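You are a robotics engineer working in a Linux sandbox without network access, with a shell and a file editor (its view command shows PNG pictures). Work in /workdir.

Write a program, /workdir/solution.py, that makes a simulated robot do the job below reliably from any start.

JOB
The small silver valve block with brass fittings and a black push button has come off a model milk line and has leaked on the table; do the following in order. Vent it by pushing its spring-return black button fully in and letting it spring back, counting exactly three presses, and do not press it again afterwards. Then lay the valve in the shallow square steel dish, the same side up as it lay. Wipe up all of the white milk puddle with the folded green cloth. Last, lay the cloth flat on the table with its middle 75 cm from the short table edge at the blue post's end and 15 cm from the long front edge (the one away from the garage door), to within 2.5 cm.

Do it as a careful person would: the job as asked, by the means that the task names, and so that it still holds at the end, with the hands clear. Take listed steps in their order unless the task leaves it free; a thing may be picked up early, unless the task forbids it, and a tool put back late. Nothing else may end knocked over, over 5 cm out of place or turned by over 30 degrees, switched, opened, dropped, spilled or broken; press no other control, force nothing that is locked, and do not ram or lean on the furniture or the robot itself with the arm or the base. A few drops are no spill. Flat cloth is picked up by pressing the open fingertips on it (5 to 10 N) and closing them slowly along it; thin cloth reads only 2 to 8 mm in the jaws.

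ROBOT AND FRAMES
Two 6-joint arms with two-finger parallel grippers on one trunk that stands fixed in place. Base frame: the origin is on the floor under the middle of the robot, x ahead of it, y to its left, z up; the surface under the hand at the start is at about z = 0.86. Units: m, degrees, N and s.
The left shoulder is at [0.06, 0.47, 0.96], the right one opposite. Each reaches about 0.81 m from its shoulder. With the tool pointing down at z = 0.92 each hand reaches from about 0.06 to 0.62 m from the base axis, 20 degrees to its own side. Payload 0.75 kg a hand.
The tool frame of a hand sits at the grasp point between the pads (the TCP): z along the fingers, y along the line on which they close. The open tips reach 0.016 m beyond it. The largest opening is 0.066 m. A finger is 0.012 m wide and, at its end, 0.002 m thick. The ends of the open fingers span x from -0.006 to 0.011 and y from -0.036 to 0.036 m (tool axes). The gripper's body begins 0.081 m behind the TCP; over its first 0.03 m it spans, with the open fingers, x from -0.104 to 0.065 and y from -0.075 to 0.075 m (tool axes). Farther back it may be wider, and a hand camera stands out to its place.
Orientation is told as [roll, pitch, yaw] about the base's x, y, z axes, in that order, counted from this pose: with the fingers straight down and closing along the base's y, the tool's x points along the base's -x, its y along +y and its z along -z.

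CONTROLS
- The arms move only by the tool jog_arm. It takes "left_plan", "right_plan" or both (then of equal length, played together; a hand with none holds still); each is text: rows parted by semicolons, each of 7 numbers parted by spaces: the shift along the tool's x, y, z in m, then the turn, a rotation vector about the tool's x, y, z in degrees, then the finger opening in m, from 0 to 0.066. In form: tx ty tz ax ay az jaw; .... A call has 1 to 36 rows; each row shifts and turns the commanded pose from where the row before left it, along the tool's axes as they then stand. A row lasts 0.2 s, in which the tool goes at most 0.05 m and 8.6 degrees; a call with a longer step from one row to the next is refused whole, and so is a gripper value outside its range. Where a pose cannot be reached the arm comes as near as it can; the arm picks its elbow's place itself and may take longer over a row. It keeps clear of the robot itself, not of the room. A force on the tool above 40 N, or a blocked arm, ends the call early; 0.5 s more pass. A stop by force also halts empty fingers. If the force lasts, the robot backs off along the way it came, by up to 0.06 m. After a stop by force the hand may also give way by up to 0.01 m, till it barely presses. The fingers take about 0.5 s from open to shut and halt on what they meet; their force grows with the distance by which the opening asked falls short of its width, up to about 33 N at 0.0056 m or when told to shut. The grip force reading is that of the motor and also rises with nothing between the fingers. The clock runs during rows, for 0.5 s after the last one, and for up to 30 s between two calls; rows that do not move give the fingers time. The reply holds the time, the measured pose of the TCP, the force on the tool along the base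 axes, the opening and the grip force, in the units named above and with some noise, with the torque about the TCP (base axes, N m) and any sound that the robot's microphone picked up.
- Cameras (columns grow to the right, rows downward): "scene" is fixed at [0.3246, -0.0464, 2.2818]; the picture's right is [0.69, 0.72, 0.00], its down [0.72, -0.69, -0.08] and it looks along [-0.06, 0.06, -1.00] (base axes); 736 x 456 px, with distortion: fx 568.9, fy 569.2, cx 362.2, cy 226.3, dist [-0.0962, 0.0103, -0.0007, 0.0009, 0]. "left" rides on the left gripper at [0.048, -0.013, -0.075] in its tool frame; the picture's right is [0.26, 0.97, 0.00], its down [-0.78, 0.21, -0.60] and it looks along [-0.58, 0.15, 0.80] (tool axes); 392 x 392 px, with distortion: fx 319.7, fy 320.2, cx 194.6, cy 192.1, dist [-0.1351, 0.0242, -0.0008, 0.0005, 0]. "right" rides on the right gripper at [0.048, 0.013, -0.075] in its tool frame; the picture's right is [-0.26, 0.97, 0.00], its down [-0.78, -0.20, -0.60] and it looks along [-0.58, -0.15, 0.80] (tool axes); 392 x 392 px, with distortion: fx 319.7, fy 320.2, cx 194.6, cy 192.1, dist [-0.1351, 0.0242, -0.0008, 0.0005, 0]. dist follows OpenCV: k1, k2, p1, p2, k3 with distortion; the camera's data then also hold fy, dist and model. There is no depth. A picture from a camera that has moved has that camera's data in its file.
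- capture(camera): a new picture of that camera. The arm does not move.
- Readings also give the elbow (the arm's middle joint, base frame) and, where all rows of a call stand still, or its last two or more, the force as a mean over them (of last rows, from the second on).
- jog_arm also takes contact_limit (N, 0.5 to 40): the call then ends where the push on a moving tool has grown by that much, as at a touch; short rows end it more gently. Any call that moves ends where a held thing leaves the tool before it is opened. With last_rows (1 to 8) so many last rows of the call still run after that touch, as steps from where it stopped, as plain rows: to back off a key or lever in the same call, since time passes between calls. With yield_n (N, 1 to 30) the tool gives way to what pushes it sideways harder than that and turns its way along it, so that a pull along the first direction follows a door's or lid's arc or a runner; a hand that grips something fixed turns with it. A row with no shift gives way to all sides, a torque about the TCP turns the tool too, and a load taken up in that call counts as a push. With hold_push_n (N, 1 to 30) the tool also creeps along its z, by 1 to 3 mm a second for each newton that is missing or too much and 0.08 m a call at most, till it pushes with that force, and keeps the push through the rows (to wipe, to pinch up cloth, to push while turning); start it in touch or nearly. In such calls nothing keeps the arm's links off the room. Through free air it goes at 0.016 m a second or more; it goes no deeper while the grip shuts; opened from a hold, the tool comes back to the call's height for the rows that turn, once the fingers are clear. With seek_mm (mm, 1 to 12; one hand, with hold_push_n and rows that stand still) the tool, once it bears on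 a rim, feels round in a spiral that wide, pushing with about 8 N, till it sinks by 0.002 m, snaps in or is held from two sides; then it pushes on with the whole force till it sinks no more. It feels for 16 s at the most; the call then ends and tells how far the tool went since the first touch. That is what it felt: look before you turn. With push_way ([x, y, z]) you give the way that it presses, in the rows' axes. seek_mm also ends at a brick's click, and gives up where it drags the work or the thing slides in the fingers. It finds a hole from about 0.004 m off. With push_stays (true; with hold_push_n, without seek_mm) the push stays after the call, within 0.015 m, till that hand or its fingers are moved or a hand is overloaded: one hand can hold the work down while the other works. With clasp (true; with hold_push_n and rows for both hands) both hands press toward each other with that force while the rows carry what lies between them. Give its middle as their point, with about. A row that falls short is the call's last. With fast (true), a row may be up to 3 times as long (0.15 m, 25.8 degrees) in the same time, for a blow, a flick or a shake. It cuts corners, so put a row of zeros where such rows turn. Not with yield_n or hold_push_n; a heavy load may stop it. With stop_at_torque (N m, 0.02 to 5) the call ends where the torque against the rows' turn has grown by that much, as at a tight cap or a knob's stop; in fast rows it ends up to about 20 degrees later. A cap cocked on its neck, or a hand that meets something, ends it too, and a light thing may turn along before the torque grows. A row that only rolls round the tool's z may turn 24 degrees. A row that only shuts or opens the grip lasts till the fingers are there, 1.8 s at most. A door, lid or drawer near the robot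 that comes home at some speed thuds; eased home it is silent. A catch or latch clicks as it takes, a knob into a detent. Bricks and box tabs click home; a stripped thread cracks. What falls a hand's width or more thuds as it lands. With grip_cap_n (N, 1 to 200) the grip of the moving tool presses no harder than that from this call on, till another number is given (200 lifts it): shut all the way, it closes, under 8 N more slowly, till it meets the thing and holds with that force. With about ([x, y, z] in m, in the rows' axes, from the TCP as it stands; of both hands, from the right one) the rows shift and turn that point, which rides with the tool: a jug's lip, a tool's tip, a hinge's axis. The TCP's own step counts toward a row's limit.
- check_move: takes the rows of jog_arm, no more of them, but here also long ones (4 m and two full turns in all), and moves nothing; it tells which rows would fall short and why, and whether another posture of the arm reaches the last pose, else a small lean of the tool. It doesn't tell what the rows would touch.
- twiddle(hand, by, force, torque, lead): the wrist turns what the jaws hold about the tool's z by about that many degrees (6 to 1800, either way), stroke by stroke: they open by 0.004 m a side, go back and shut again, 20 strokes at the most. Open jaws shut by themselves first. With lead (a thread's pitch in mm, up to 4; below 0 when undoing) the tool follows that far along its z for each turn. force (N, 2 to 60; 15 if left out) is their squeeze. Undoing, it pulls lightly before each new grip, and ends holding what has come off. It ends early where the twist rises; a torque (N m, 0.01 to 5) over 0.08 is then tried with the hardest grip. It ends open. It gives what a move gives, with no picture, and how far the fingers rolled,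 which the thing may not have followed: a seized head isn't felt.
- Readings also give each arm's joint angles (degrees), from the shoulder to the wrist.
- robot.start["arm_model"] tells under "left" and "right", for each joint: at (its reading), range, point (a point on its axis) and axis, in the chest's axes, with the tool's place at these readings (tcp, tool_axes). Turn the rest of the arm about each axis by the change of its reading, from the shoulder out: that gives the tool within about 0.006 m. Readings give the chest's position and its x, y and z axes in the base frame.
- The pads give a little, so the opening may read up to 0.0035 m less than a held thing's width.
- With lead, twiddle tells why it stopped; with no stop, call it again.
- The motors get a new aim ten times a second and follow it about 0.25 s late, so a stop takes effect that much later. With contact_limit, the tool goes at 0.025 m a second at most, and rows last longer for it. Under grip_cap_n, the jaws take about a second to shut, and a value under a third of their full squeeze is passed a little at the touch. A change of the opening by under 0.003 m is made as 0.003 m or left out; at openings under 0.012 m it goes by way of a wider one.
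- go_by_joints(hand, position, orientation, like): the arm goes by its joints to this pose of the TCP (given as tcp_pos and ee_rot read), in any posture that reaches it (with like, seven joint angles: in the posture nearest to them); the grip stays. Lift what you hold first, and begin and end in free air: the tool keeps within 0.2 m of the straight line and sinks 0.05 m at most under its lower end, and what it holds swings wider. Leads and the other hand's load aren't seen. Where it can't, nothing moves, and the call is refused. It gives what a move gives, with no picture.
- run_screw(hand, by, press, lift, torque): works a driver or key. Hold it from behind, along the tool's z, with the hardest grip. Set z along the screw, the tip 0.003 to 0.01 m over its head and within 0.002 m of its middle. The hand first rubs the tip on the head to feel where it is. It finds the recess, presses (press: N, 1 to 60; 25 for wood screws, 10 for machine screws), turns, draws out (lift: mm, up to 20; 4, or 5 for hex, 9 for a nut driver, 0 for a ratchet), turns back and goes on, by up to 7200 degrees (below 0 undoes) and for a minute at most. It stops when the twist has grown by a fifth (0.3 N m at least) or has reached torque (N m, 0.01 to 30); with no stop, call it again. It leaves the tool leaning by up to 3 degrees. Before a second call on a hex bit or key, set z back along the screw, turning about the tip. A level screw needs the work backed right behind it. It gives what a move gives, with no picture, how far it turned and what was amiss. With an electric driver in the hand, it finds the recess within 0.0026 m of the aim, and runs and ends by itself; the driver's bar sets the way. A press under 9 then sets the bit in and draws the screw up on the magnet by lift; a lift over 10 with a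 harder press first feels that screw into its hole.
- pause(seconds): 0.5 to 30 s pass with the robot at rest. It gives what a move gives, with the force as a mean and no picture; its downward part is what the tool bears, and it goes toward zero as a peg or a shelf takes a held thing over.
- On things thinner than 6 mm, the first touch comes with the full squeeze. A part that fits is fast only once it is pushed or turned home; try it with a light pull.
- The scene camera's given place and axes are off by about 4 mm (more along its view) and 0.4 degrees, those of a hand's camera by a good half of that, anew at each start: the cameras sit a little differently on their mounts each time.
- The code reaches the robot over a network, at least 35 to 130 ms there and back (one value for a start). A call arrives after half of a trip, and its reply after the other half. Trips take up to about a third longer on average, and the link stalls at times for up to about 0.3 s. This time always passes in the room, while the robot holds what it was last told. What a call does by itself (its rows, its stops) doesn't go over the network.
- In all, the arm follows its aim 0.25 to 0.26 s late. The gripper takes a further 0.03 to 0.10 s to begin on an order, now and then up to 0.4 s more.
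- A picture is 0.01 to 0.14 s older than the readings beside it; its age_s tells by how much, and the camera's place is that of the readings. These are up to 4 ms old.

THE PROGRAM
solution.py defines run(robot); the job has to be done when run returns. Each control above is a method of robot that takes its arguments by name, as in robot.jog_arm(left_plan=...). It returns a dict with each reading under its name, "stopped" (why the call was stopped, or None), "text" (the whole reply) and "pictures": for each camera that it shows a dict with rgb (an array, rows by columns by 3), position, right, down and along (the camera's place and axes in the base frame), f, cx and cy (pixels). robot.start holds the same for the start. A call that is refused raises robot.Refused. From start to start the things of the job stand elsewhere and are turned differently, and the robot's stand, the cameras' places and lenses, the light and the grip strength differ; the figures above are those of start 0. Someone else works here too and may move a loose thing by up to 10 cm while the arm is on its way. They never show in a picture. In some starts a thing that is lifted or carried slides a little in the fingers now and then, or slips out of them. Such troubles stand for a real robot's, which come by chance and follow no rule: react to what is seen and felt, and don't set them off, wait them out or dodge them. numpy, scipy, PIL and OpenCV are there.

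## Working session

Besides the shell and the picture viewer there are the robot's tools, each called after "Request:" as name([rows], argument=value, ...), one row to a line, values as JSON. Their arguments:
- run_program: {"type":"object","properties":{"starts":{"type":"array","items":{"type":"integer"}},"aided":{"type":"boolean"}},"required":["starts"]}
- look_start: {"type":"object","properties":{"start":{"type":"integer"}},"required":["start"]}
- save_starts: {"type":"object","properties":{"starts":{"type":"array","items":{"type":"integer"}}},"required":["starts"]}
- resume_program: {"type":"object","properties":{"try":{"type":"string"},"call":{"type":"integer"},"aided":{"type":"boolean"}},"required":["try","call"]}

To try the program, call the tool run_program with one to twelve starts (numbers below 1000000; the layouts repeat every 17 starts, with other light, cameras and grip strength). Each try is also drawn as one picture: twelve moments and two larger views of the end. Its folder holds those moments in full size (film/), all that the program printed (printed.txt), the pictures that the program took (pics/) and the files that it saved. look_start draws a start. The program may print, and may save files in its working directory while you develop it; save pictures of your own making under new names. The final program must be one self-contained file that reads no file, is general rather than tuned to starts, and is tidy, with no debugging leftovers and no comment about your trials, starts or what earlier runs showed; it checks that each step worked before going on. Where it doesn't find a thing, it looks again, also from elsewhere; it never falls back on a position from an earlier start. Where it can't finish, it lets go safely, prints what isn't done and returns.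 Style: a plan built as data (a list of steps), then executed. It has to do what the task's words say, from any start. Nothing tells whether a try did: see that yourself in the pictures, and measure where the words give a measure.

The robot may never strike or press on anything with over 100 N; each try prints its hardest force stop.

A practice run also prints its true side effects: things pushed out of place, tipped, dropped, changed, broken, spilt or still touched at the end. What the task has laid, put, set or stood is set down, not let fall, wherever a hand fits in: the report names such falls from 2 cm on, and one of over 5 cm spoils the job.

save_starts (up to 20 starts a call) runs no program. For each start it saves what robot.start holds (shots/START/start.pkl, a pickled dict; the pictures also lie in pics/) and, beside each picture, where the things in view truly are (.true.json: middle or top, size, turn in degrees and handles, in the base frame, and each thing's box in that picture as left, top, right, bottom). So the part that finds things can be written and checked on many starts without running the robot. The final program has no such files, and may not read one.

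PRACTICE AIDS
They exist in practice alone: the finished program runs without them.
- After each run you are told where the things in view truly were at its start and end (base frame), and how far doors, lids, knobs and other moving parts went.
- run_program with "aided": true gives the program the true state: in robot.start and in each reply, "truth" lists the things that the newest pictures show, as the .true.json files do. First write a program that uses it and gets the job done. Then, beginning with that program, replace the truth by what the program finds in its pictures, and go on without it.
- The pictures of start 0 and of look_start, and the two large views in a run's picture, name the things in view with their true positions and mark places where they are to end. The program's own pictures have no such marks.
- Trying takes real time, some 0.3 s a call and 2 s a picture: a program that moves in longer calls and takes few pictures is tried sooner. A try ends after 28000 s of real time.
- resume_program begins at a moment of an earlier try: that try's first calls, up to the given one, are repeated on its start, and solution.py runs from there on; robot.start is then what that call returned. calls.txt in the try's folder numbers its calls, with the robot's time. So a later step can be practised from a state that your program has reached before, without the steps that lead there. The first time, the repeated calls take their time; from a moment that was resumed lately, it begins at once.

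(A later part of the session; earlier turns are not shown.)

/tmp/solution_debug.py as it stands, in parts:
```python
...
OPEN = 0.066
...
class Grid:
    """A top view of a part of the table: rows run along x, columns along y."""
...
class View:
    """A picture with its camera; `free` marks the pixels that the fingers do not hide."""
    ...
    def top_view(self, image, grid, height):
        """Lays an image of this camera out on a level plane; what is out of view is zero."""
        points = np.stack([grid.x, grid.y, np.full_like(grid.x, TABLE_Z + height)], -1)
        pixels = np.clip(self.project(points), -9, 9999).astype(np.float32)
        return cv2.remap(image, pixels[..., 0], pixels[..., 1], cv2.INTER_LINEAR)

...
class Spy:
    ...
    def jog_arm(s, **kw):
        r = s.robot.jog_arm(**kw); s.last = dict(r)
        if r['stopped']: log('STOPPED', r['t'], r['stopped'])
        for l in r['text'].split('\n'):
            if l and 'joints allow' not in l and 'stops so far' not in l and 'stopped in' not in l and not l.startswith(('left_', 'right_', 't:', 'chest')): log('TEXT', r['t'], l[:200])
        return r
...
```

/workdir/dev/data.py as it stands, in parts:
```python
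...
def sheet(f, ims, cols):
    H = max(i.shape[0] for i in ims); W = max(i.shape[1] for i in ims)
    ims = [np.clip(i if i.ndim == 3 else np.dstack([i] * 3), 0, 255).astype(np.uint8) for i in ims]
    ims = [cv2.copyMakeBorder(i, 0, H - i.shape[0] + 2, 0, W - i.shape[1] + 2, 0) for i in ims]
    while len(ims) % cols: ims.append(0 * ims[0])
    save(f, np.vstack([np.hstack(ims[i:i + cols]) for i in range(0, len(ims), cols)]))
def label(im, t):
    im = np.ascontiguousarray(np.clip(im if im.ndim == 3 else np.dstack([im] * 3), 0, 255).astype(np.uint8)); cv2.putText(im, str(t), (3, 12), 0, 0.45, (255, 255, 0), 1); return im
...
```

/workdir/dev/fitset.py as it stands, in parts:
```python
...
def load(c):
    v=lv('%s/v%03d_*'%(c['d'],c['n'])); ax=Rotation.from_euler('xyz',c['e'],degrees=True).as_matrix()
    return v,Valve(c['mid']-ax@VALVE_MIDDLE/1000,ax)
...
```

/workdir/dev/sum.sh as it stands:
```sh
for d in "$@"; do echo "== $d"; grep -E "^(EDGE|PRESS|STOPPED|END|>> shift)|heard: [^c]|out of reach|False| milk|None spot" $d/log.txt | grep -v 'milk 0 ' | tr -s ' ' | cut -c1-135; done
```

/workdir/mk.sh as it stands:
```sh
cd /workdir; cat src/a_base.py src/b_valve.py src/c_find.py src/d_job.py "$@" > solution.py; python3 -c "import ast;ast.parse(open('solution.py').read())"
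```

View /workdir/runs/020_start108/film.png

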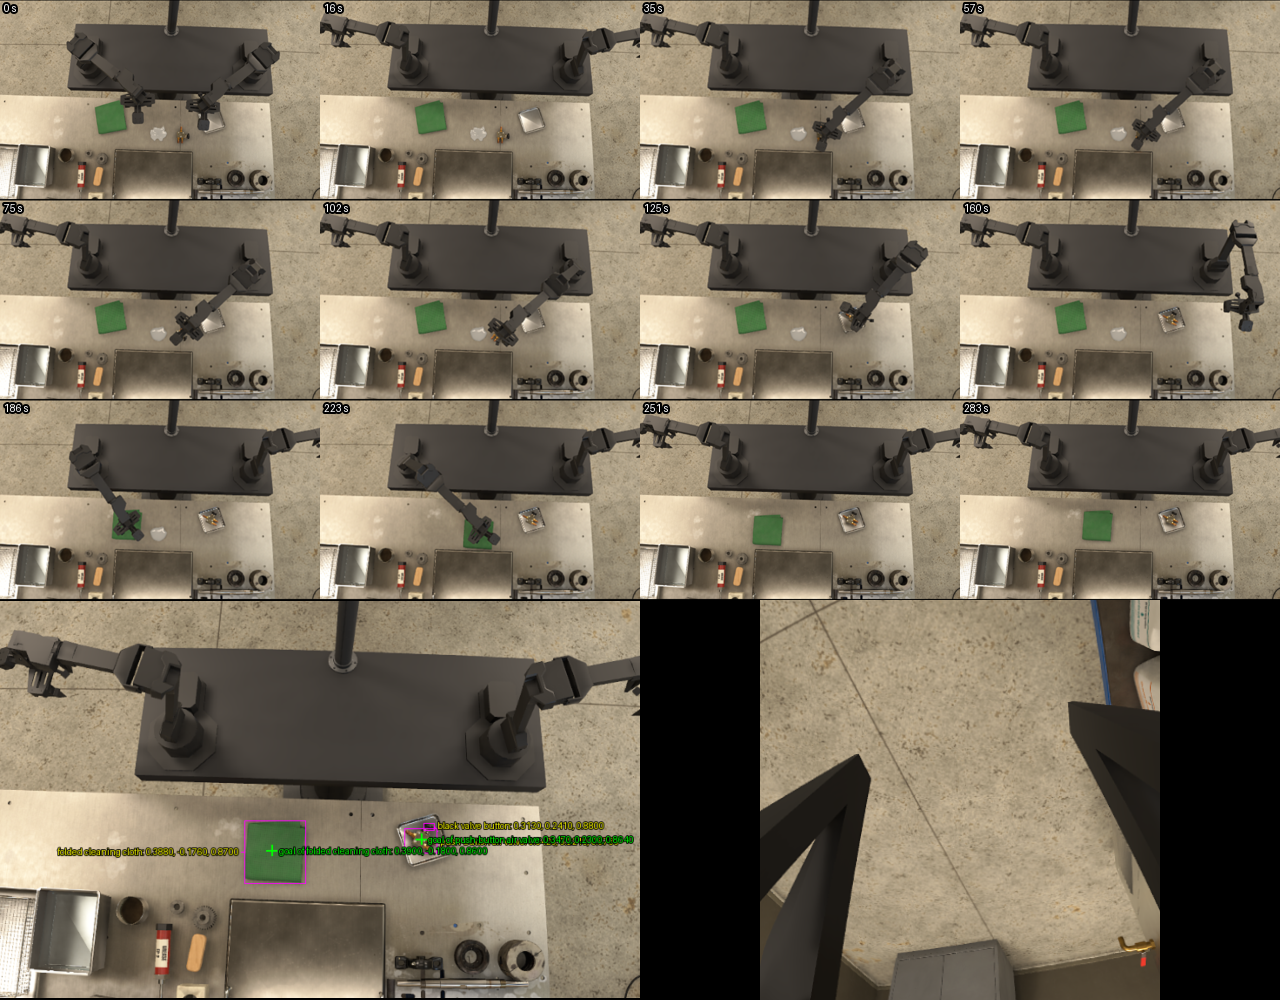

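```bash
cd /workdir && ls runs/021_start115/pics | head -100 | tr '\n' ' '; echo; cat runs/021_start115/pics/$(ls runs/021_start115/pics | grep json | head -1); for d in runs/020_* runs/021_*; do echo $d $(ls $d/pics/*.png | sed 's/.*_//;s/.png//' | cut -c1 | uniq -c | tr -s ' \n' ' '); done
```

```text
000_left.json 000_left.png 000_right.json 000_right.png 000_scene.json 000_scene.png 010_scene.json 010_scene.png 018_left.json 018_left.png 021_left.json 021_left.png 027_left.json 027_left.png 033_left.json 033_left.png 041_left.json 041_left.png 046_left.json 046_left.png 051_left.json 051_left.png 056_left.json 056_left.png 059_left.json 059_left.png 064_left.json 064_left.png 071_left.json 071_left.png 076_left.json 076_left.png 081_left.json 081_left.png 087_left.json 087_left.png 095_left.json 095_left.png 100_left.json 100_left.png 105_left.json 105_left.png 107_left.json 107_left.png 132_left.json 132_left.png 137_left.json 137_left.png 142_left.json 142_left.png 148_left.json 148_left.png 159_left.json 159_left.png 164_left.json 164_left.png 171_left.json 171_left.png 177_left.json 177_left.png 183_left.json 183_left.png 188_left.json 188_left.png 190_left.json 190_left.png 197_left.json 197_left.png 199_left.json 199_left.png 202_left.json 202_left.png 220_left.json 220_left.png 225_scene.json 225_scene.png 231_right.json 231_right.png 244_scene.json 244_scene.png 250_right.json 250_right.png 268_scene.json 268_scene.png 274_right.json 274_right.png 286_scene.json 286_scene.png 
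{"position": [0.2747, 0.1329, 1.1146], "right": [-0.2537, 0.9672, 0.0112], "down": [0.7815, 0.1982, 0.5917], "along": [0.5701, 0.1588, -0.806], "f": 319.7, "cx": 194.6, "cy": 192.1, "fy": 320.2, "dist": [-0.1351, 0.0242, -0.0008, 0.0005, 0], "model": "radial", "age_s": 0.045}runs/020_start102 1 l 1 r 2 s 26 l 1 s 1 r 1 s 1 r 1 s 1 r 1 s
runs/020_start103 1 l 1 r 2 s 22 l 1 s 1 r 1 s 1 r 1 s 1 r 1 s
runs/020_start104 1 l 1 r 2 s 21 l 1 s 1 r 1 s 1 r 1 s 1 r 1 s 1 r 1 s
runs/020_start105 1 l 1 r 2 s 27 l 1 s 1 r 1 s 1 r 1 s 1 r 1 s
runs/020_start106 1 l 1 r 2 s 23 l 1 s 1 r 1 s 1 r 1 s 1 r 1 s
runs/020_start107 1 l 1 r 2 s 27 l 1 s 1 r 1 s 1 r 1 s 1 r 1 s
runs/020_start108 1 l 1 r 2 s 24 l 1 s 1 r 1 s 1 r 1 s 1 r 1 s
runs/020_start109 1 l 1 r 2 s 23 l 1 s 1 r 1 s 1 r 1 s 1 r 1 s 1 r 1 s
runs/020_start110 1 l 1 r 2 s 19 l 1 s 1 r 1 s 1 r 1 s 1 r 1 s
runs/021_start111 1 l 1 r 2 s 20 l 1 s 1 r 1 s 1 r 1 s 1 r 1 s 1 r 1 s 1 r 1 s
runs/021_start112 1 l 1 r 2 s 28 l 1 s 1 r 1 s 1 r 1 s 1 r 1 s
runs/021_start113 1 l 1 r 2 s 25 l 3 s 1 r 1 s 1 r 1 s 1 r 1 s
runs/021_start114 1 l 1 r 2 s 22 l 1 s 1 r 1 s 1 r 1 s 1 r 1 s
runs/021_start115 1 l 1 r 2 s 33 l 1 s 1 r 1 s 1 r 1 s 1 r 1 s
runs/021_start116 1 l 1 r 2 s 8 l 1 s 21 l 2 s 7 l 1 s 1 r 1 s 1 r 1 s 1 r 1 s
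runs/021_start117 1 l 1 r 2 s 31 l 1 s 1 r 1 s 1 r 1 s 1 r 1 s
runs/021_start118 1 l 1 r 2 s 20 l 1 s 1 r 1 s 1 r 1 s 1 r 1 s
```

```bash
cd /workdir && cat > dev/check.py <<'EOF'
import sys; sys.path.insert(0,'dev')
from data import *
from PIL import Image
def pv(f):
    d=json.load(open(f[:-4]+'.json')); d['rgb']=np.array(Image.open(f).convert('RGB')); return View(d)
if __name__=='__main__':
    runs=[r for p in sys.argv[1:] for r in sorted(glob.glob('runs/'+p))]
    A=[];B=[]
    for r in runs:
        sc=sorted(glob.glob(r+'/pics/*_scene.png')); g=Grid([0.18,-0.3],[0.53,0.5],0.002)
        a,b=pv(sc[1]),pv(sc[-1])
        A.append(label(np.vstack([a.top_view(a.rgb,g,0),b.top_view(b.rgb,g,0)]),r[9:]))
        l=sorted(glob.glob(r+'/pics/*_left.png'))[-1]; B.append(label(pv(l).rgb[:260,30:330],r[9:]))
    sheet('/tmp/a.png',A,5); sheet('/tmp/b.png',B,6)
EOF
python3 dev/check.py '020_*' '021_*'
```

```text
(no output)
```

View /tmp/a.png

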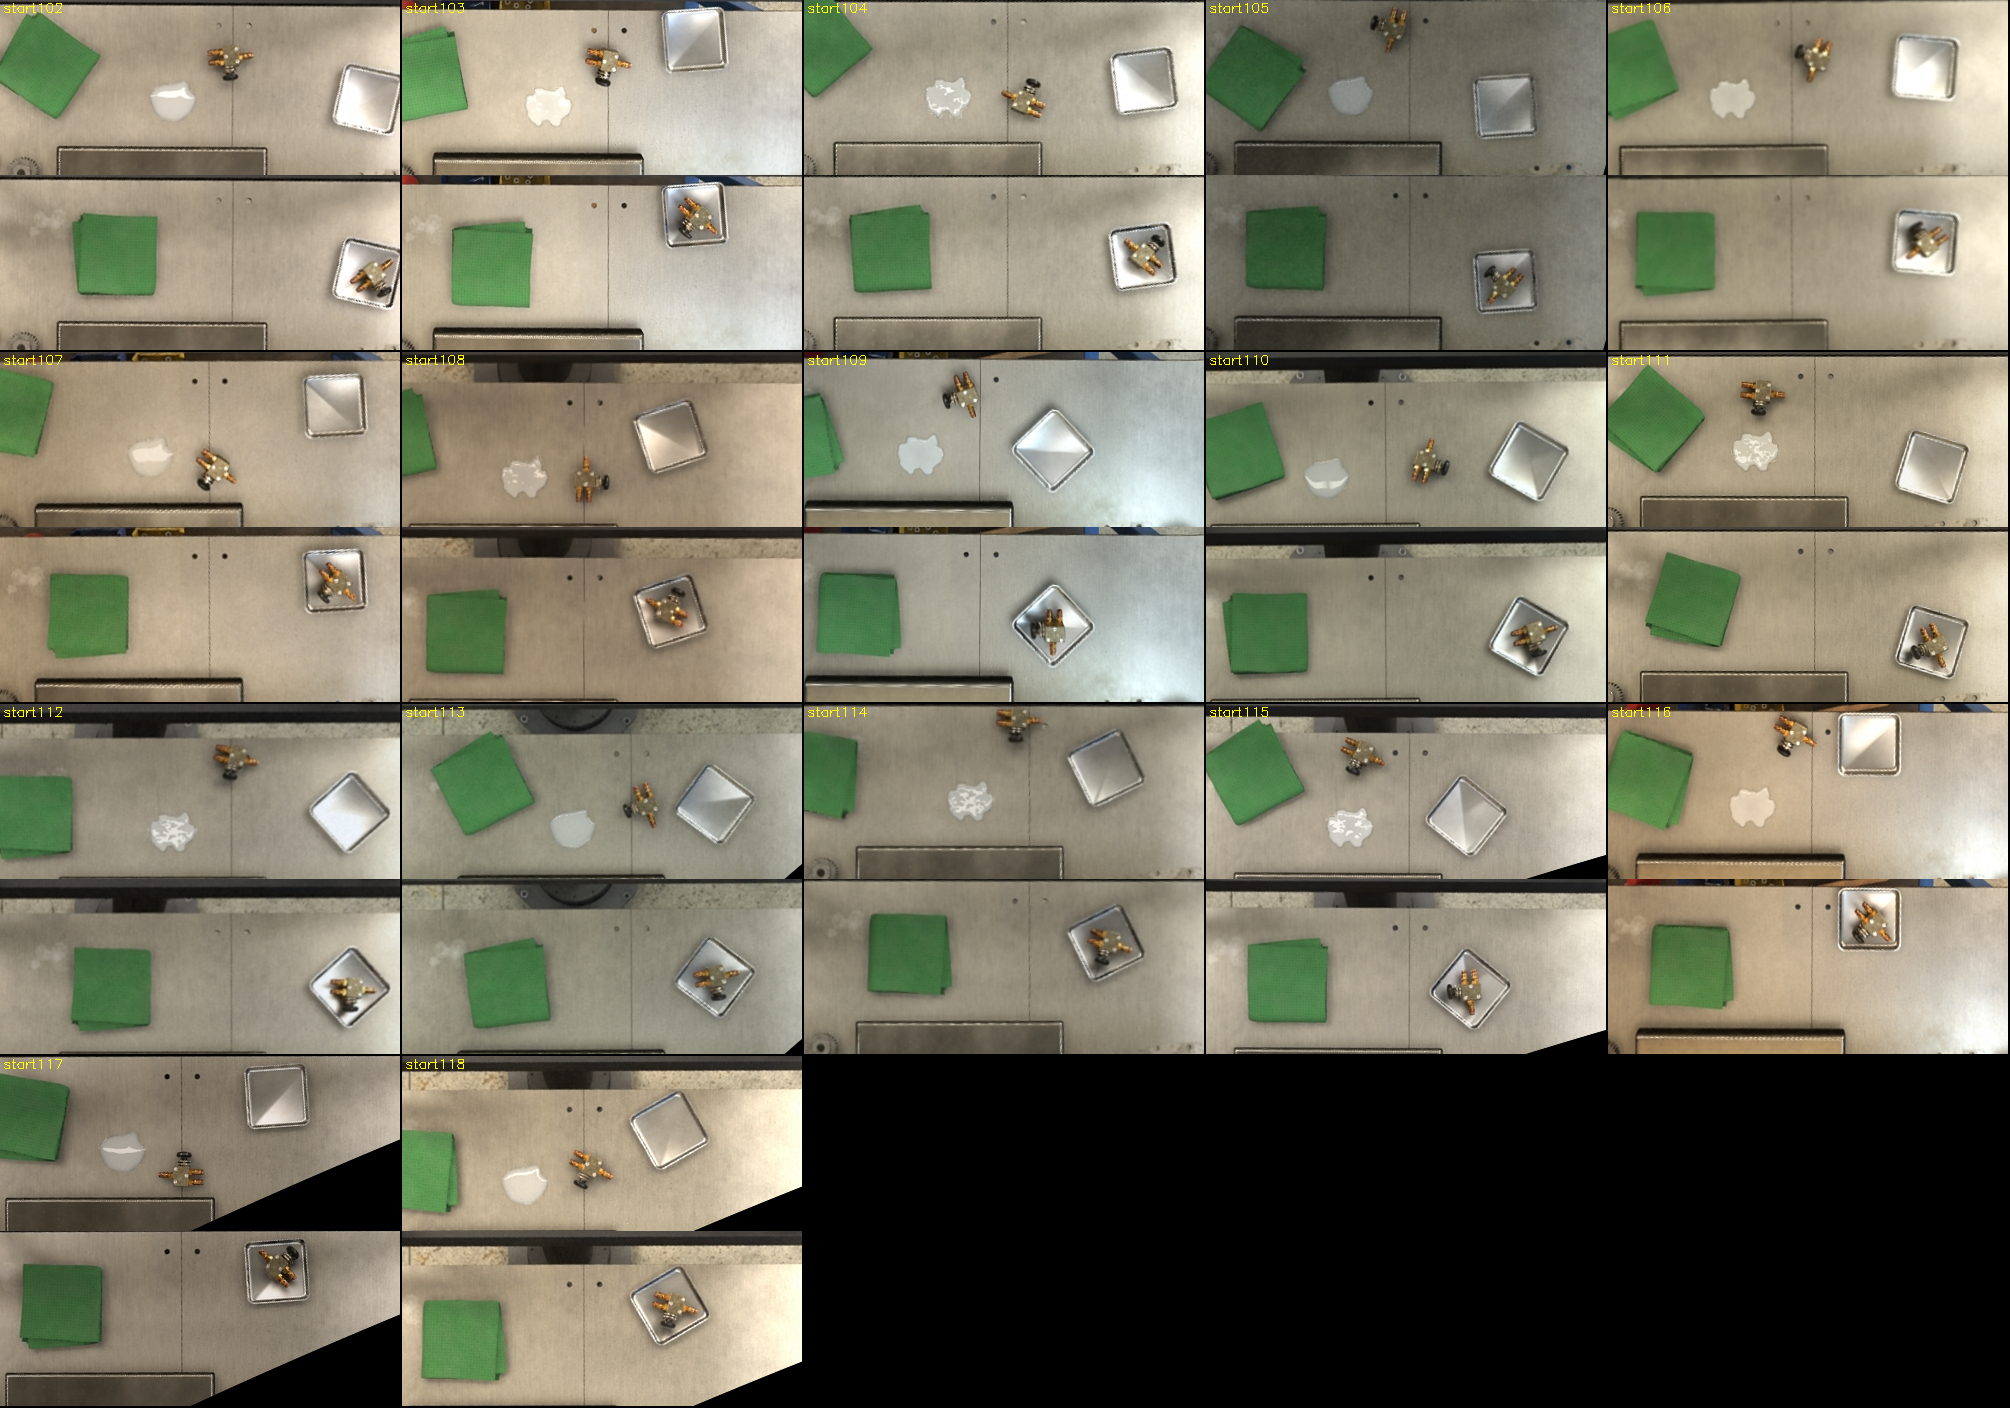

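View /tmp/b.png

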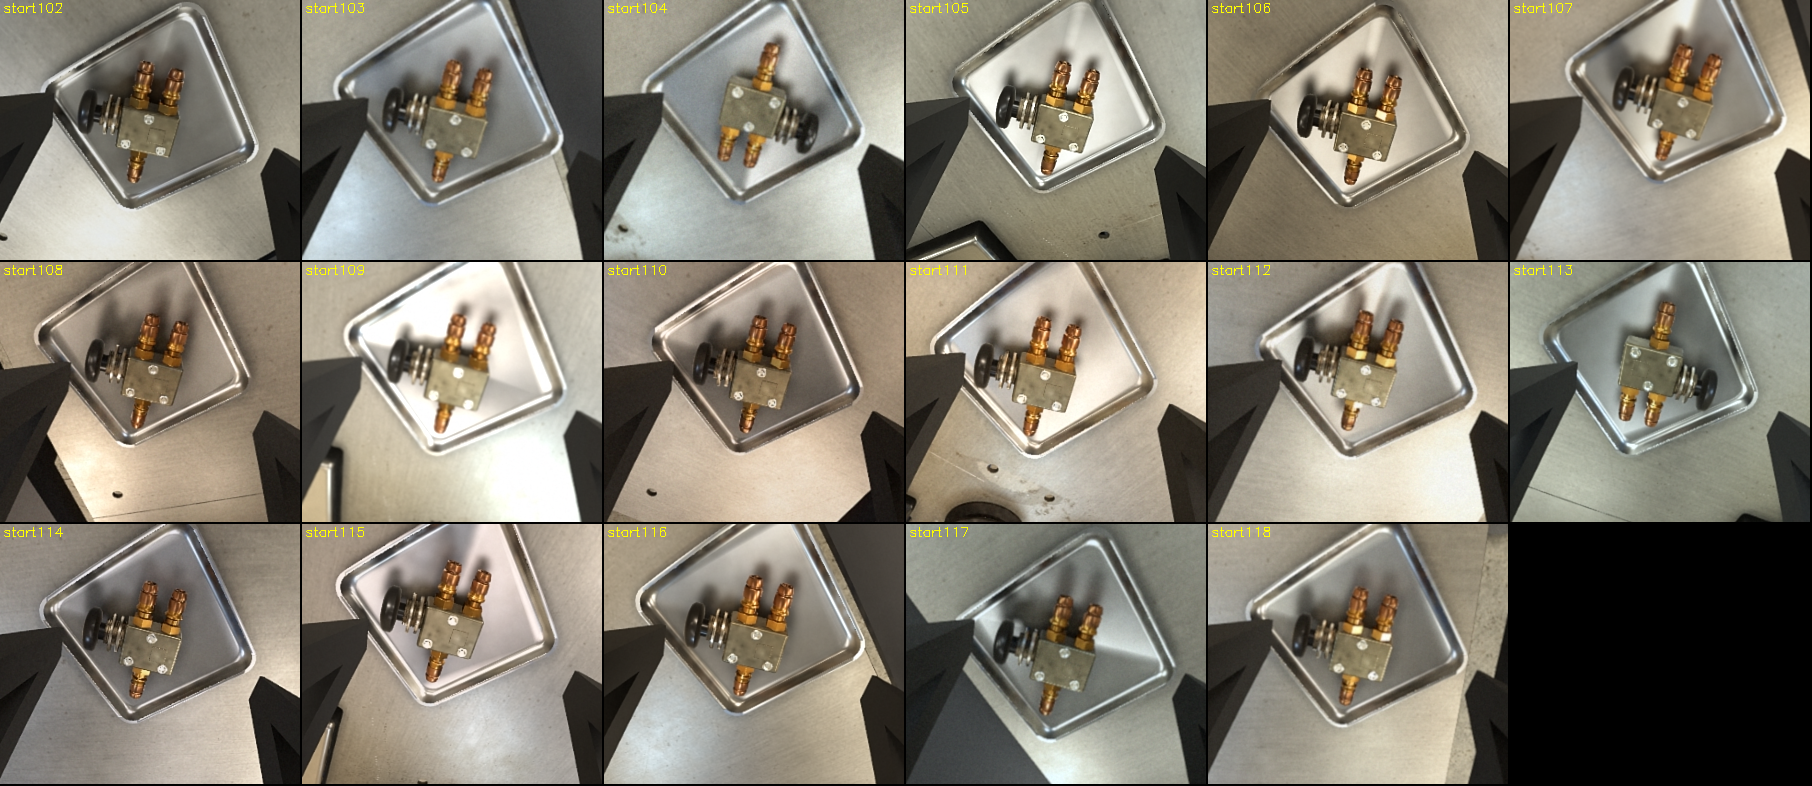

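```bash
cd /workdir && cat > /tmp/seq.py <<'EOF'
import sys; sys.path.insert(0,'dev')
from check import *
ims=[]
for r in sys.argv[1:]:
    fs=sorted(glob.glob('runs/%s/pics/*_left.png'%r))[1:]
    row=[label(cv2.resize(pv(f).rgb,(160,160),interpolation=cv2.INTER_AREA),r[9:]+' '+f[-12:-9]) for f in fs]
    while len(row)%12: row.append(0*row[0])
    ims+=row
sheet('/tmp/a.png',ims,12)
EOF
python3 /tmp/seq.py 021_start112 021_start115 021_start116 021_start117
```

```text
(no output)
```

View /tmp/a.png

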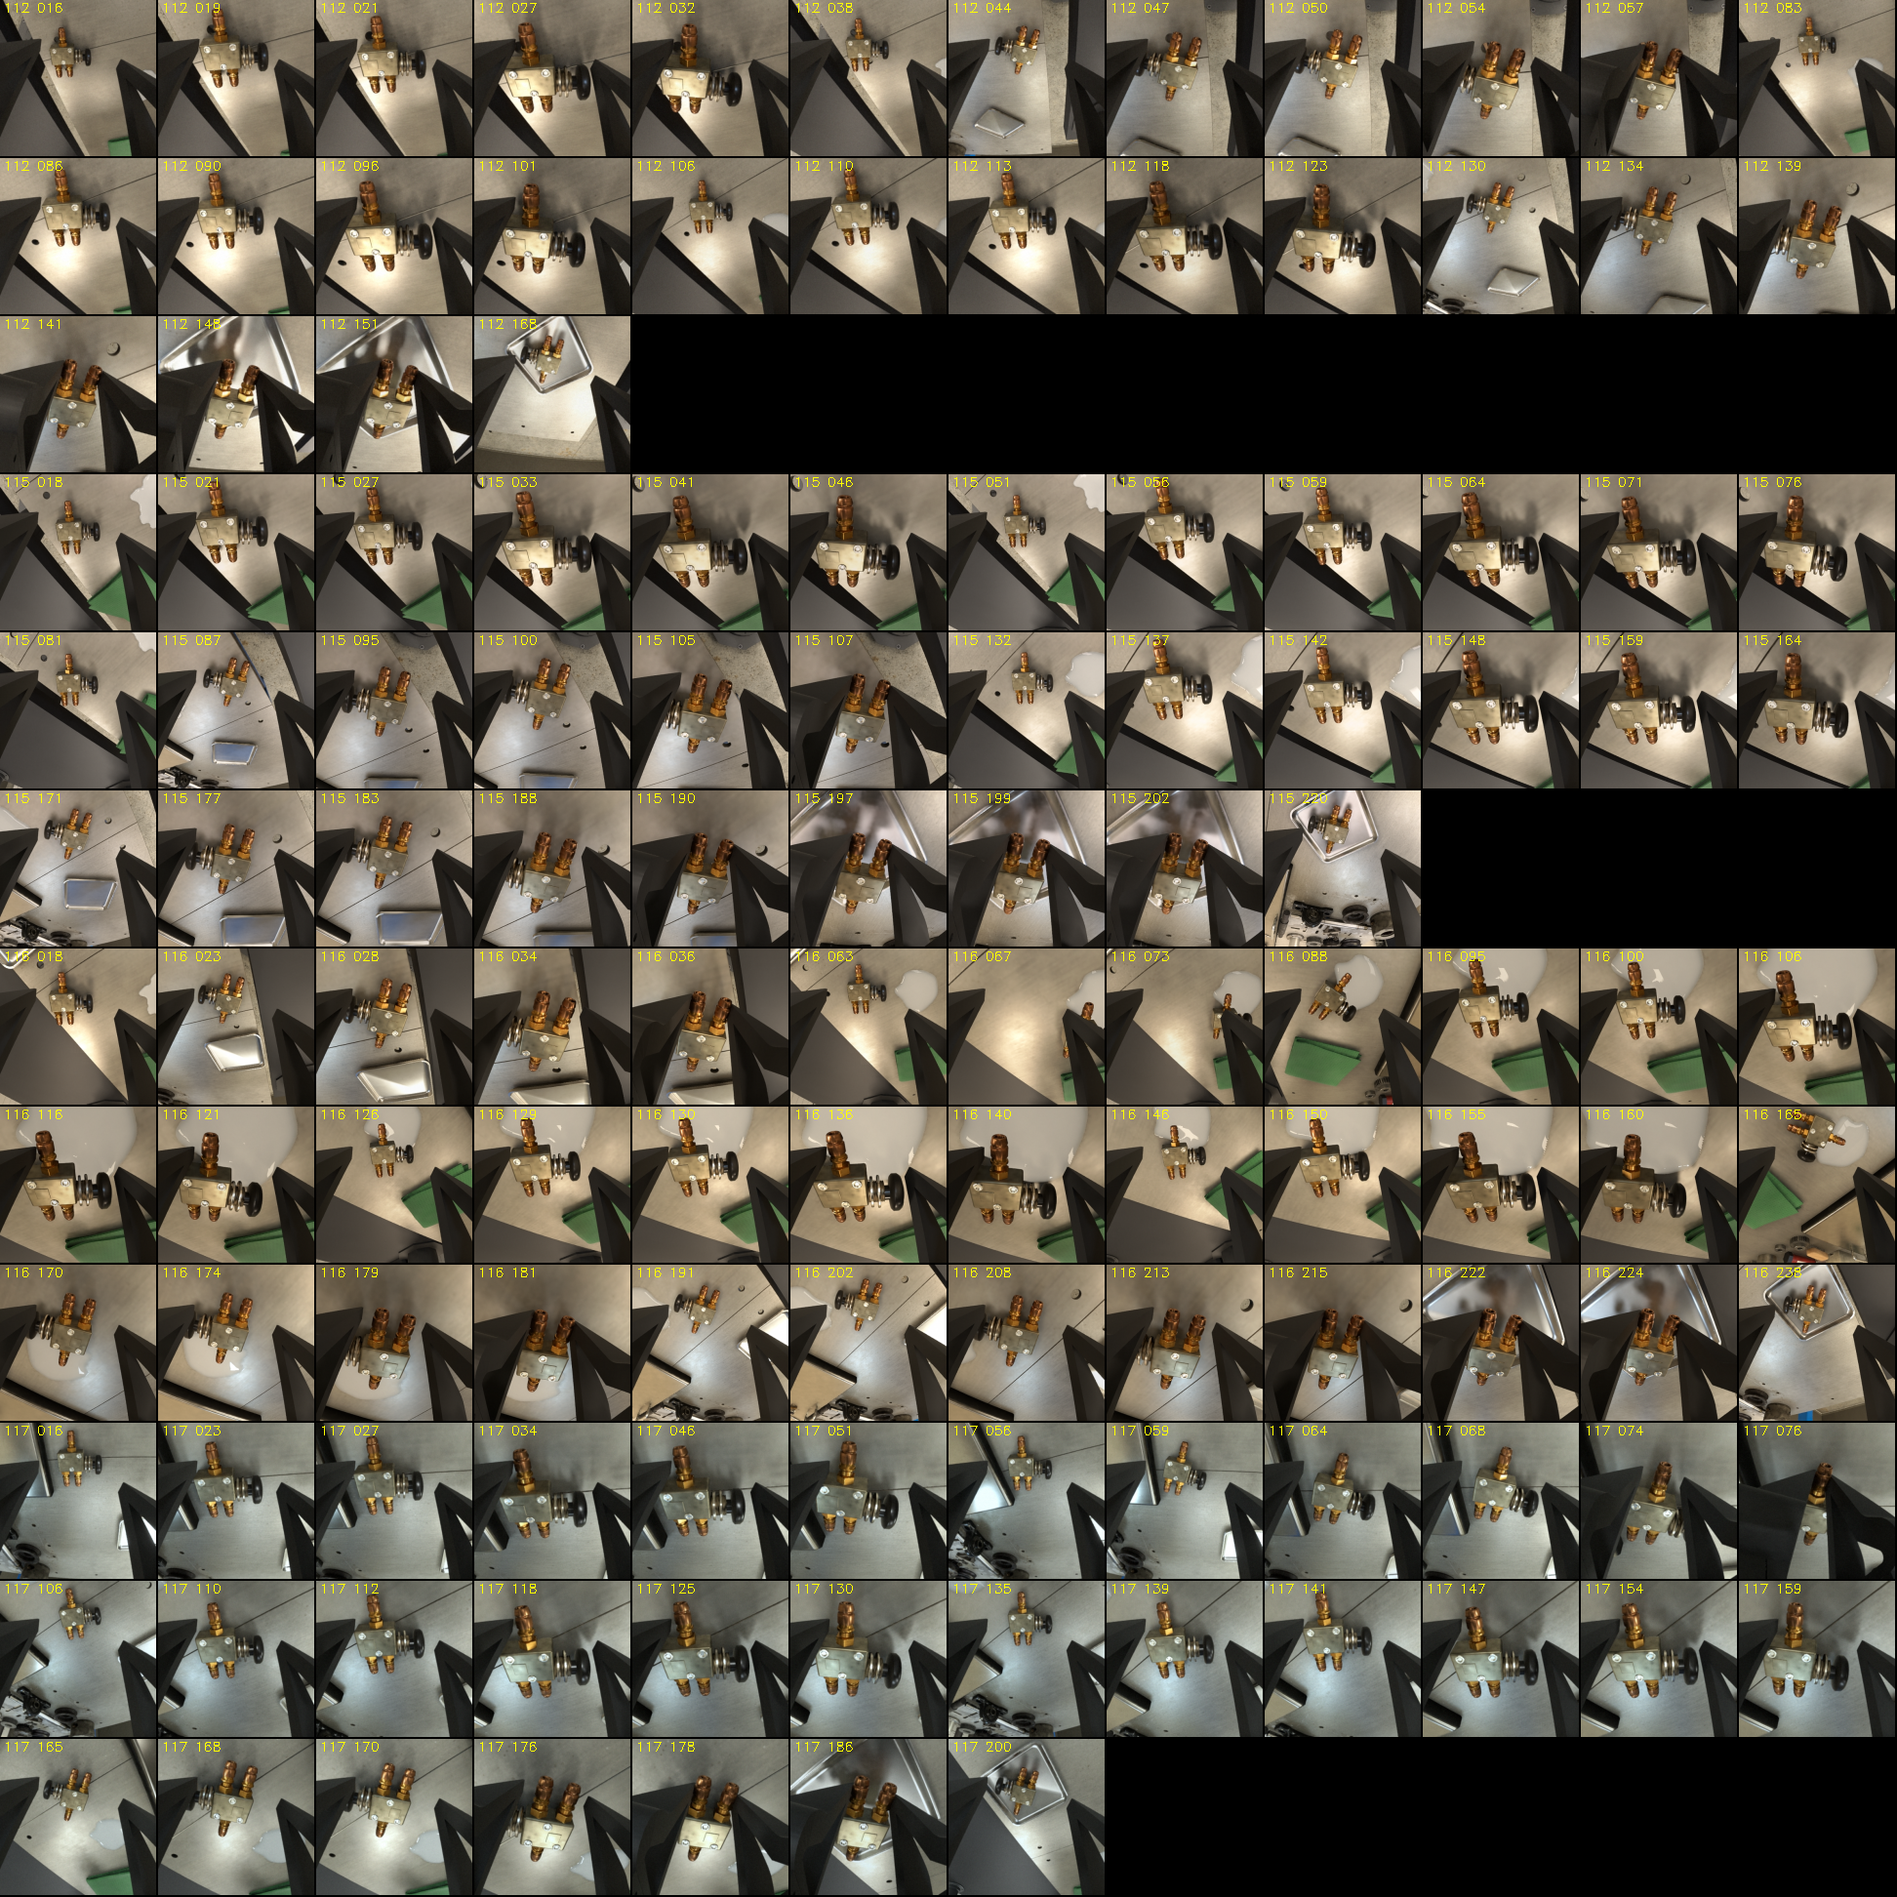

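```bash
cd /workdir && cat > /tmp/seq.py <<'EOF'
import sys; sys.path.insert(0,'dev')
from check import *
ims=[]
for r in sorted(glob.glob('runs/02[01]_*')):
    if r[-3:] in ('112','115','116','117'): continue
    fs=sorted(glob.glob(r+'/pics/*_left.png'))[1:]
    row=[cv2.resize(pv(f).rgb,(70,70),interpolation=cv2.INTER_AREA) for f in fs]; row[0]=label(row[0],r[-3:])
    ims+=row+[0*row[0]]*(27-len(row))
sheet('/tmp/a.png',ims,27)
strip={102:(.325,-.12),103:(.325,-.17),104:(.325,-.17),105:(.325,-.17),106:(.325,-.22),107:(.325,-.17),108:(.375,-.22),109:(.325,-.22),110:(.375,-.22),111:(.325,-.17),112:(.375,-.12),113:(.375,-.12),114:(.325,-.12),115:(.375,-.17),116:(.325,-.17),117:(.325,-.22),118:(.375,-.22)}
cl={102:(.34,-.076),103:(.344,-.123),104:(.336,-.124),105:(.335,-.138),106:(.339,-.175),107:(.346,-.132),108:(.388,-.176),109:(.347,-.181),110:(.391,-.179),111:(.335,-.136),112:(.396,-.083),113:(.388,-.089),114:(.337,-.08),115:(.388,-.134),116:(.346,-.129),117:(.34,-.179),118:(.391,-.179)}
print({k:round(1000*float(np.linalg.norm(np.array(cl[k])-strip[k]-[.015,.04])),1) for k in cl})
EOF
python3 /tmp/seq.py; md5sum solution.py runs/021_start118/solution.py runs/020_start102/solution.py
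```

```text
{102: 4.0, 103: 8.1, 104: 7.2, 105: 9.4, 106: 5.1, 107: 6.3, 108: 4.5, 109: 7.1, 110: 1.4, 111: 7.8, 112: 6.7, 113: 9.2, 114: 3.0, 115: 4.5, 116: 6.1, 117: 1.0, 118: 1.4}
1064f92892a6df0aacd056be8b40aac6  solution.py
1064f92892a6df0aacd056be8b40aac6  runs/021_start118/solution.py
1064f92892a6df0aacd056be8b40aac6  runs/020_start102/solution.py
```

View /tmp/a.png

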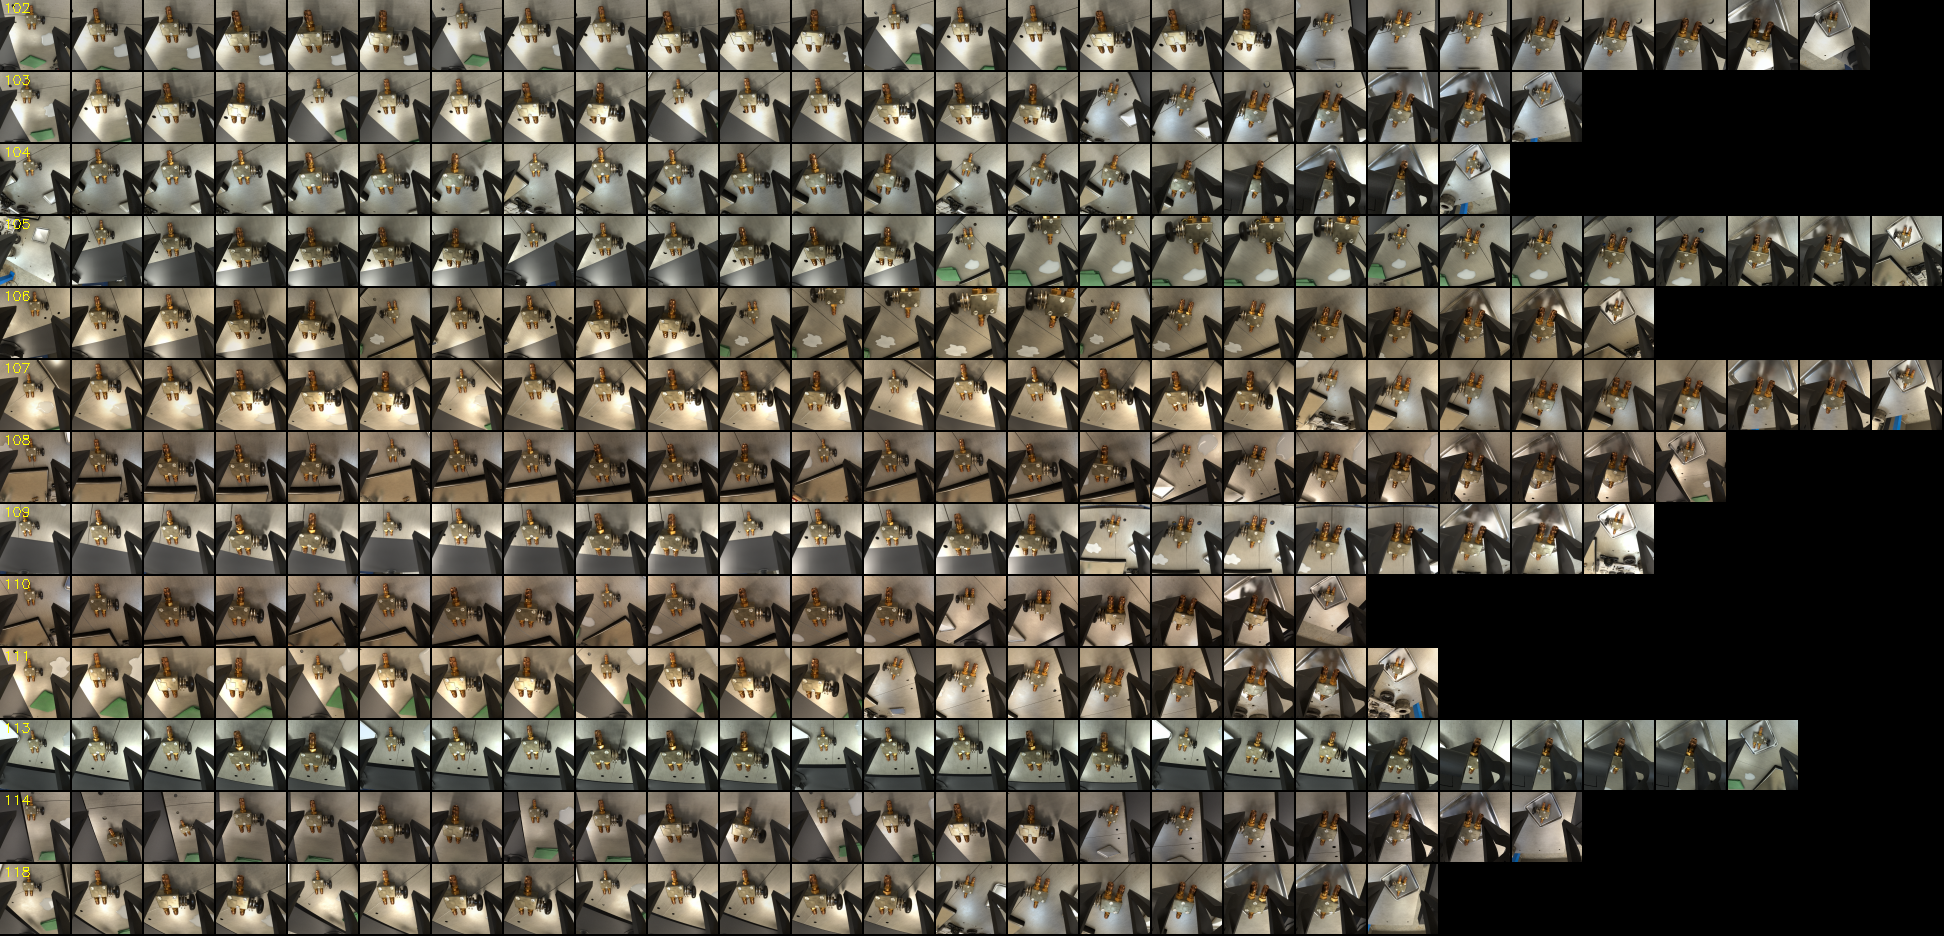

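```bash
cd /workdir && cat > dev/seq.py <<'EOF'
import sys; sys.path.insert(0,'dev')
from check import *
ims=[]; n=int(sys.argv[1])
for r in sys.argv[2:]:
    fs=sorted(glob.glob('runs/%s/pics/*_left.png'%r))[1:]
    row=[label(cv2.resize(pv(f).rgb,(1900//n,1900//n),interpolation=cv2.INTER_AREA),r[9:]+' '+f[-12:-9]) for f in fs]
    while len(row)%n: row.append(0*row[0])
    ims+=row
sheet('/tmp/a.png',ims,n)
EOF
python3 dev/seq.py 7 020_start104; sed -n 1,100p runs/020_start104/calls.txt | tr '\n' ';' | sed 's/ s jog_arm//g'; sh mk.sh dev/spy.py
```

```text
1 3.0;2 5.6;3 8.2;4 11.4;5 14.0;6 16.6;7 16.6 s capture;8 20.2;9 22.7;10 23.9;11 27.1;12 27.4 s capture;13 29.6;14 30.6;15 30.7 s capture;16 31.9;17 32.0 s capture;18 33.2;19 34.2;20 35.2;21 35.3 s capture;22 36.8;23 38.3;24 39.7;25 40.7;26 40.8 s capture;27 42.1;28 43.1;29 43.2 s capture;30 46.1;31 47.3;32 49.1;33 49.1 s capture;34 51.2;35 52.6;36 53.8;37 55.4;38 55.5 s capture;39 57.7;40 59.0;41 60.0;42 61.0;43 61.1 s capture;44 62.4;45 62.4 s capture;46 63.9;47 65.5;48 66.4;49 66.5 s capture;50 68.0;51 69.0;52 69.1 s capture;53 72.5;54 73.7;55 75.5;56 75.6 s capture;57 78.1;58 79.5;59 80.8;60 82.3;61 83.3;62 83.4 s capture;63 85.6;64 86.6;65 86.7 s capture;66 88.0;67 89.0;68 89.1 s capture;69 90.8;70 92.3;71 93.3;72 93.4 s capture;73 96.3;74 96.4 s capture;75 98.5;76 100.1;77 105.5;78 107.1;79 108.7;80 108.8 s capture;81 110.9;82 111.0 s capture;83 112.4;84 113.4;85 114.4;86 115.4;87 116.4;88 117.4;89 118.3;90 120.5;91 122.3;92 123.7;93 125.1;94 126.3;95 128.1;96 128.2 s capture;97 131.2;98 133.8;99 136.4;100 136.5 s capture;
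```

View /tmp/a.png

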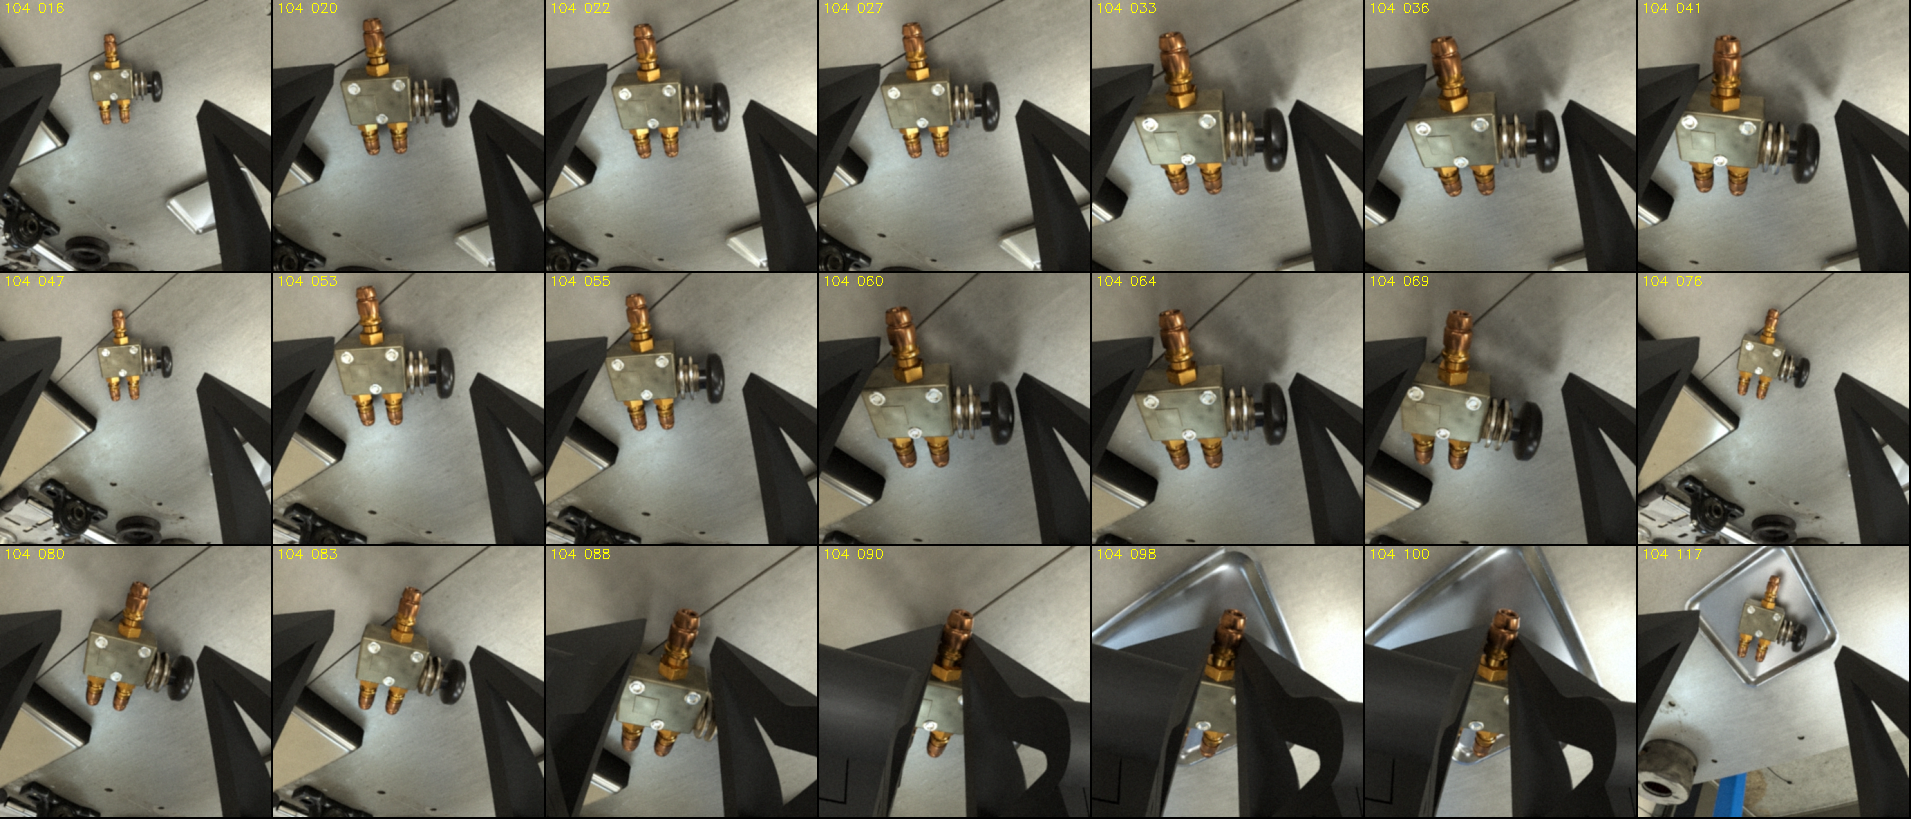

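Request:
run_program(starts=[104], aided=true)

```text
start 104: the program ran to its end; ended at 401 s after 257 calls; force stops 0; side effects: none; picture: runs/022_start104/film.png
truly, at the start (base frame, m): black valve button middle [0.356, 0.156, 0.876], slid to -0.0 (shut 0.0, open 0.004); push-button air valve middle [0.386, 0.138, 0.874], turned -114.0 degrees; weigh dish top [0.349, 0.378, 0.864], turned 97.0 degrees; folded cleaning cloth middle [0.272, -0.272, 0.87], turned -49.0 degrees; table front strip top [0.325, -0.17, 0.86], turned -90.0 degrees; square weighing dish middle [0.349, 0.378, 0.866], turned 97.0 degrees; steel spur gear middle [0.525, -0.305, 0.874], turned -90.0 degrees; bearing inner ring middle [0.621, 0.263, 0.892], turned to 0.0 degrees (shut 0.0, open 360.0); black pillow block bearing middle [0.623, 0.263, 0.893], turned -90.0 degrees; set-screw shaft collar middle [0.5, -0.38, 0.867], turned -90.0 degrees; scrubbing brush middle [0.615, -0.315, 0.877], turned -8.0 degrees; dark v-belt sheave middle [0.604, 0.402, 0.872], turned -90.0 degrees; stainless tank lid middle [0.75, -0.032, 0.891], turned -90.0 degrees; polished stepped shaft middle [0.672, 0.377, 0.873], turned -90.0 degrees; push-type grease gun middle [0.622, -0.405, 0.879], turned 2.0 degrees
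truly, at the end (base frame, m): black valve button middle [0.314, 0.409, 0.88], slid to -0.0 (shut 0.0, open 0.004); push-button air valve middle [0.339, 0.383, 0.878], turned -128.0 degrees; weigh dish top [0.341, 0.381, 0.864], turned 98.0 degrees; folded cleaning cloth middle [0.336, -0.126, 0.87], turned -88.0 degrees; table front strip top [0.325, -0.17, 0.86], turned -90.0 degrees
truly, parts that move: black valve button slides from 0 (shut) to 4 (open) mm: -0 at the start, -0 to 4 on the way, -0 at the end; bearing inner ring turns from 0 (shut) to 360 (open) degrees: 0 at the start, 0 to 0 on the way, 0 at the end; short puller jaw turns from -4 (shut) to 45 (open) degrees: -0 at the start, -0 to -0 on the way, -0 at the end; long puller jaw turns from -4 (shut) to 45 (open) degrees: -0 at the start, -0 to -0 on the way, -0 at the end; puller forcing screw turns from 0 (shut) to 6912 (open) degrees: 1440 at the start, 1440 to 1440 on the way, 1440 at the end
Done: look over the table.
Done: press the button three times.
Done: lay the valve in the dish.
Done: wipe up the milk.
Done: lay the cloth in its place.
t 401.3 clicks 3
```

```bash
cd /workdir && sh dev/sum.sh runs/022_start104; grep -h "heard" runs/*/log.txt | sed 's/TEXT [0-9.]* //' | sort | uniq -c; grep -h "^PRESS" runs/01[2-9]*/log.txt runs/02*/log.txt | cut -d' ' -f2 | sort | uniq -c
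cat > dev/x_probe.py <<'EOF'


def run(robot):
    def jog(ws):
        r = robot.jog_arm(left_plan="; ".join("0 0 0 0 0 0 %.6f" % w for w in ws))
        print(r['t'], r['left_gripper_width'], r['left_gripper_force'], r['left_contact_force'], r['stopped'], [l for l in r['text'].split('\n') if not l.startswith(('left_', 'right_', 't:', 'chest'))])
        return r['left_gripper_width']
    w = robot.start['left_gripper_width']
    for jaw, n in ((0.042, 8), (0.052, 1), (OPEN, 3)):
        w = jog(list(np.linspace(min(w, OPEN), jaw, n + 1)[1:]) + [jaw] * 2)
EOF
sh mk.sh dev/x_probe.py
```

```text
== runs/022_start104
PRESS 1 looks 6 pad [40.2 22.1 8.1] [ 0.3 0.2 -108.9] w (0.0475, 30.9) drift [-10. 3.] -17 pic 5
PRESS 1 looks 6 pad [40.9 21.8 7.5] [ 0.3 0.1 -108.8] w (0.0488, 32.7) drift [-5. 1.] -15 pic 11
<< lies_handy False
<< close_in False
>> shift_valve 84.4
PRESS 1 looks 11 pad [40.1 21.3 5.8] [ -0.3 0. -108.8] w (0.0502, 32.9) drift [-5. 0.] -12 pic 22
STOPPED 186.9 stopped in row 7 (left hand): the held thing left the tool; the commanded pose is now the measured one
<< valve_is_in_dish False
 milk 44 []
END 401.3 clicks 3 0 ('cloth', [-4.0, 4.0], 'valve', 45, 0.878, 0)
     99 heard: click
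     96 1
      7 how
```

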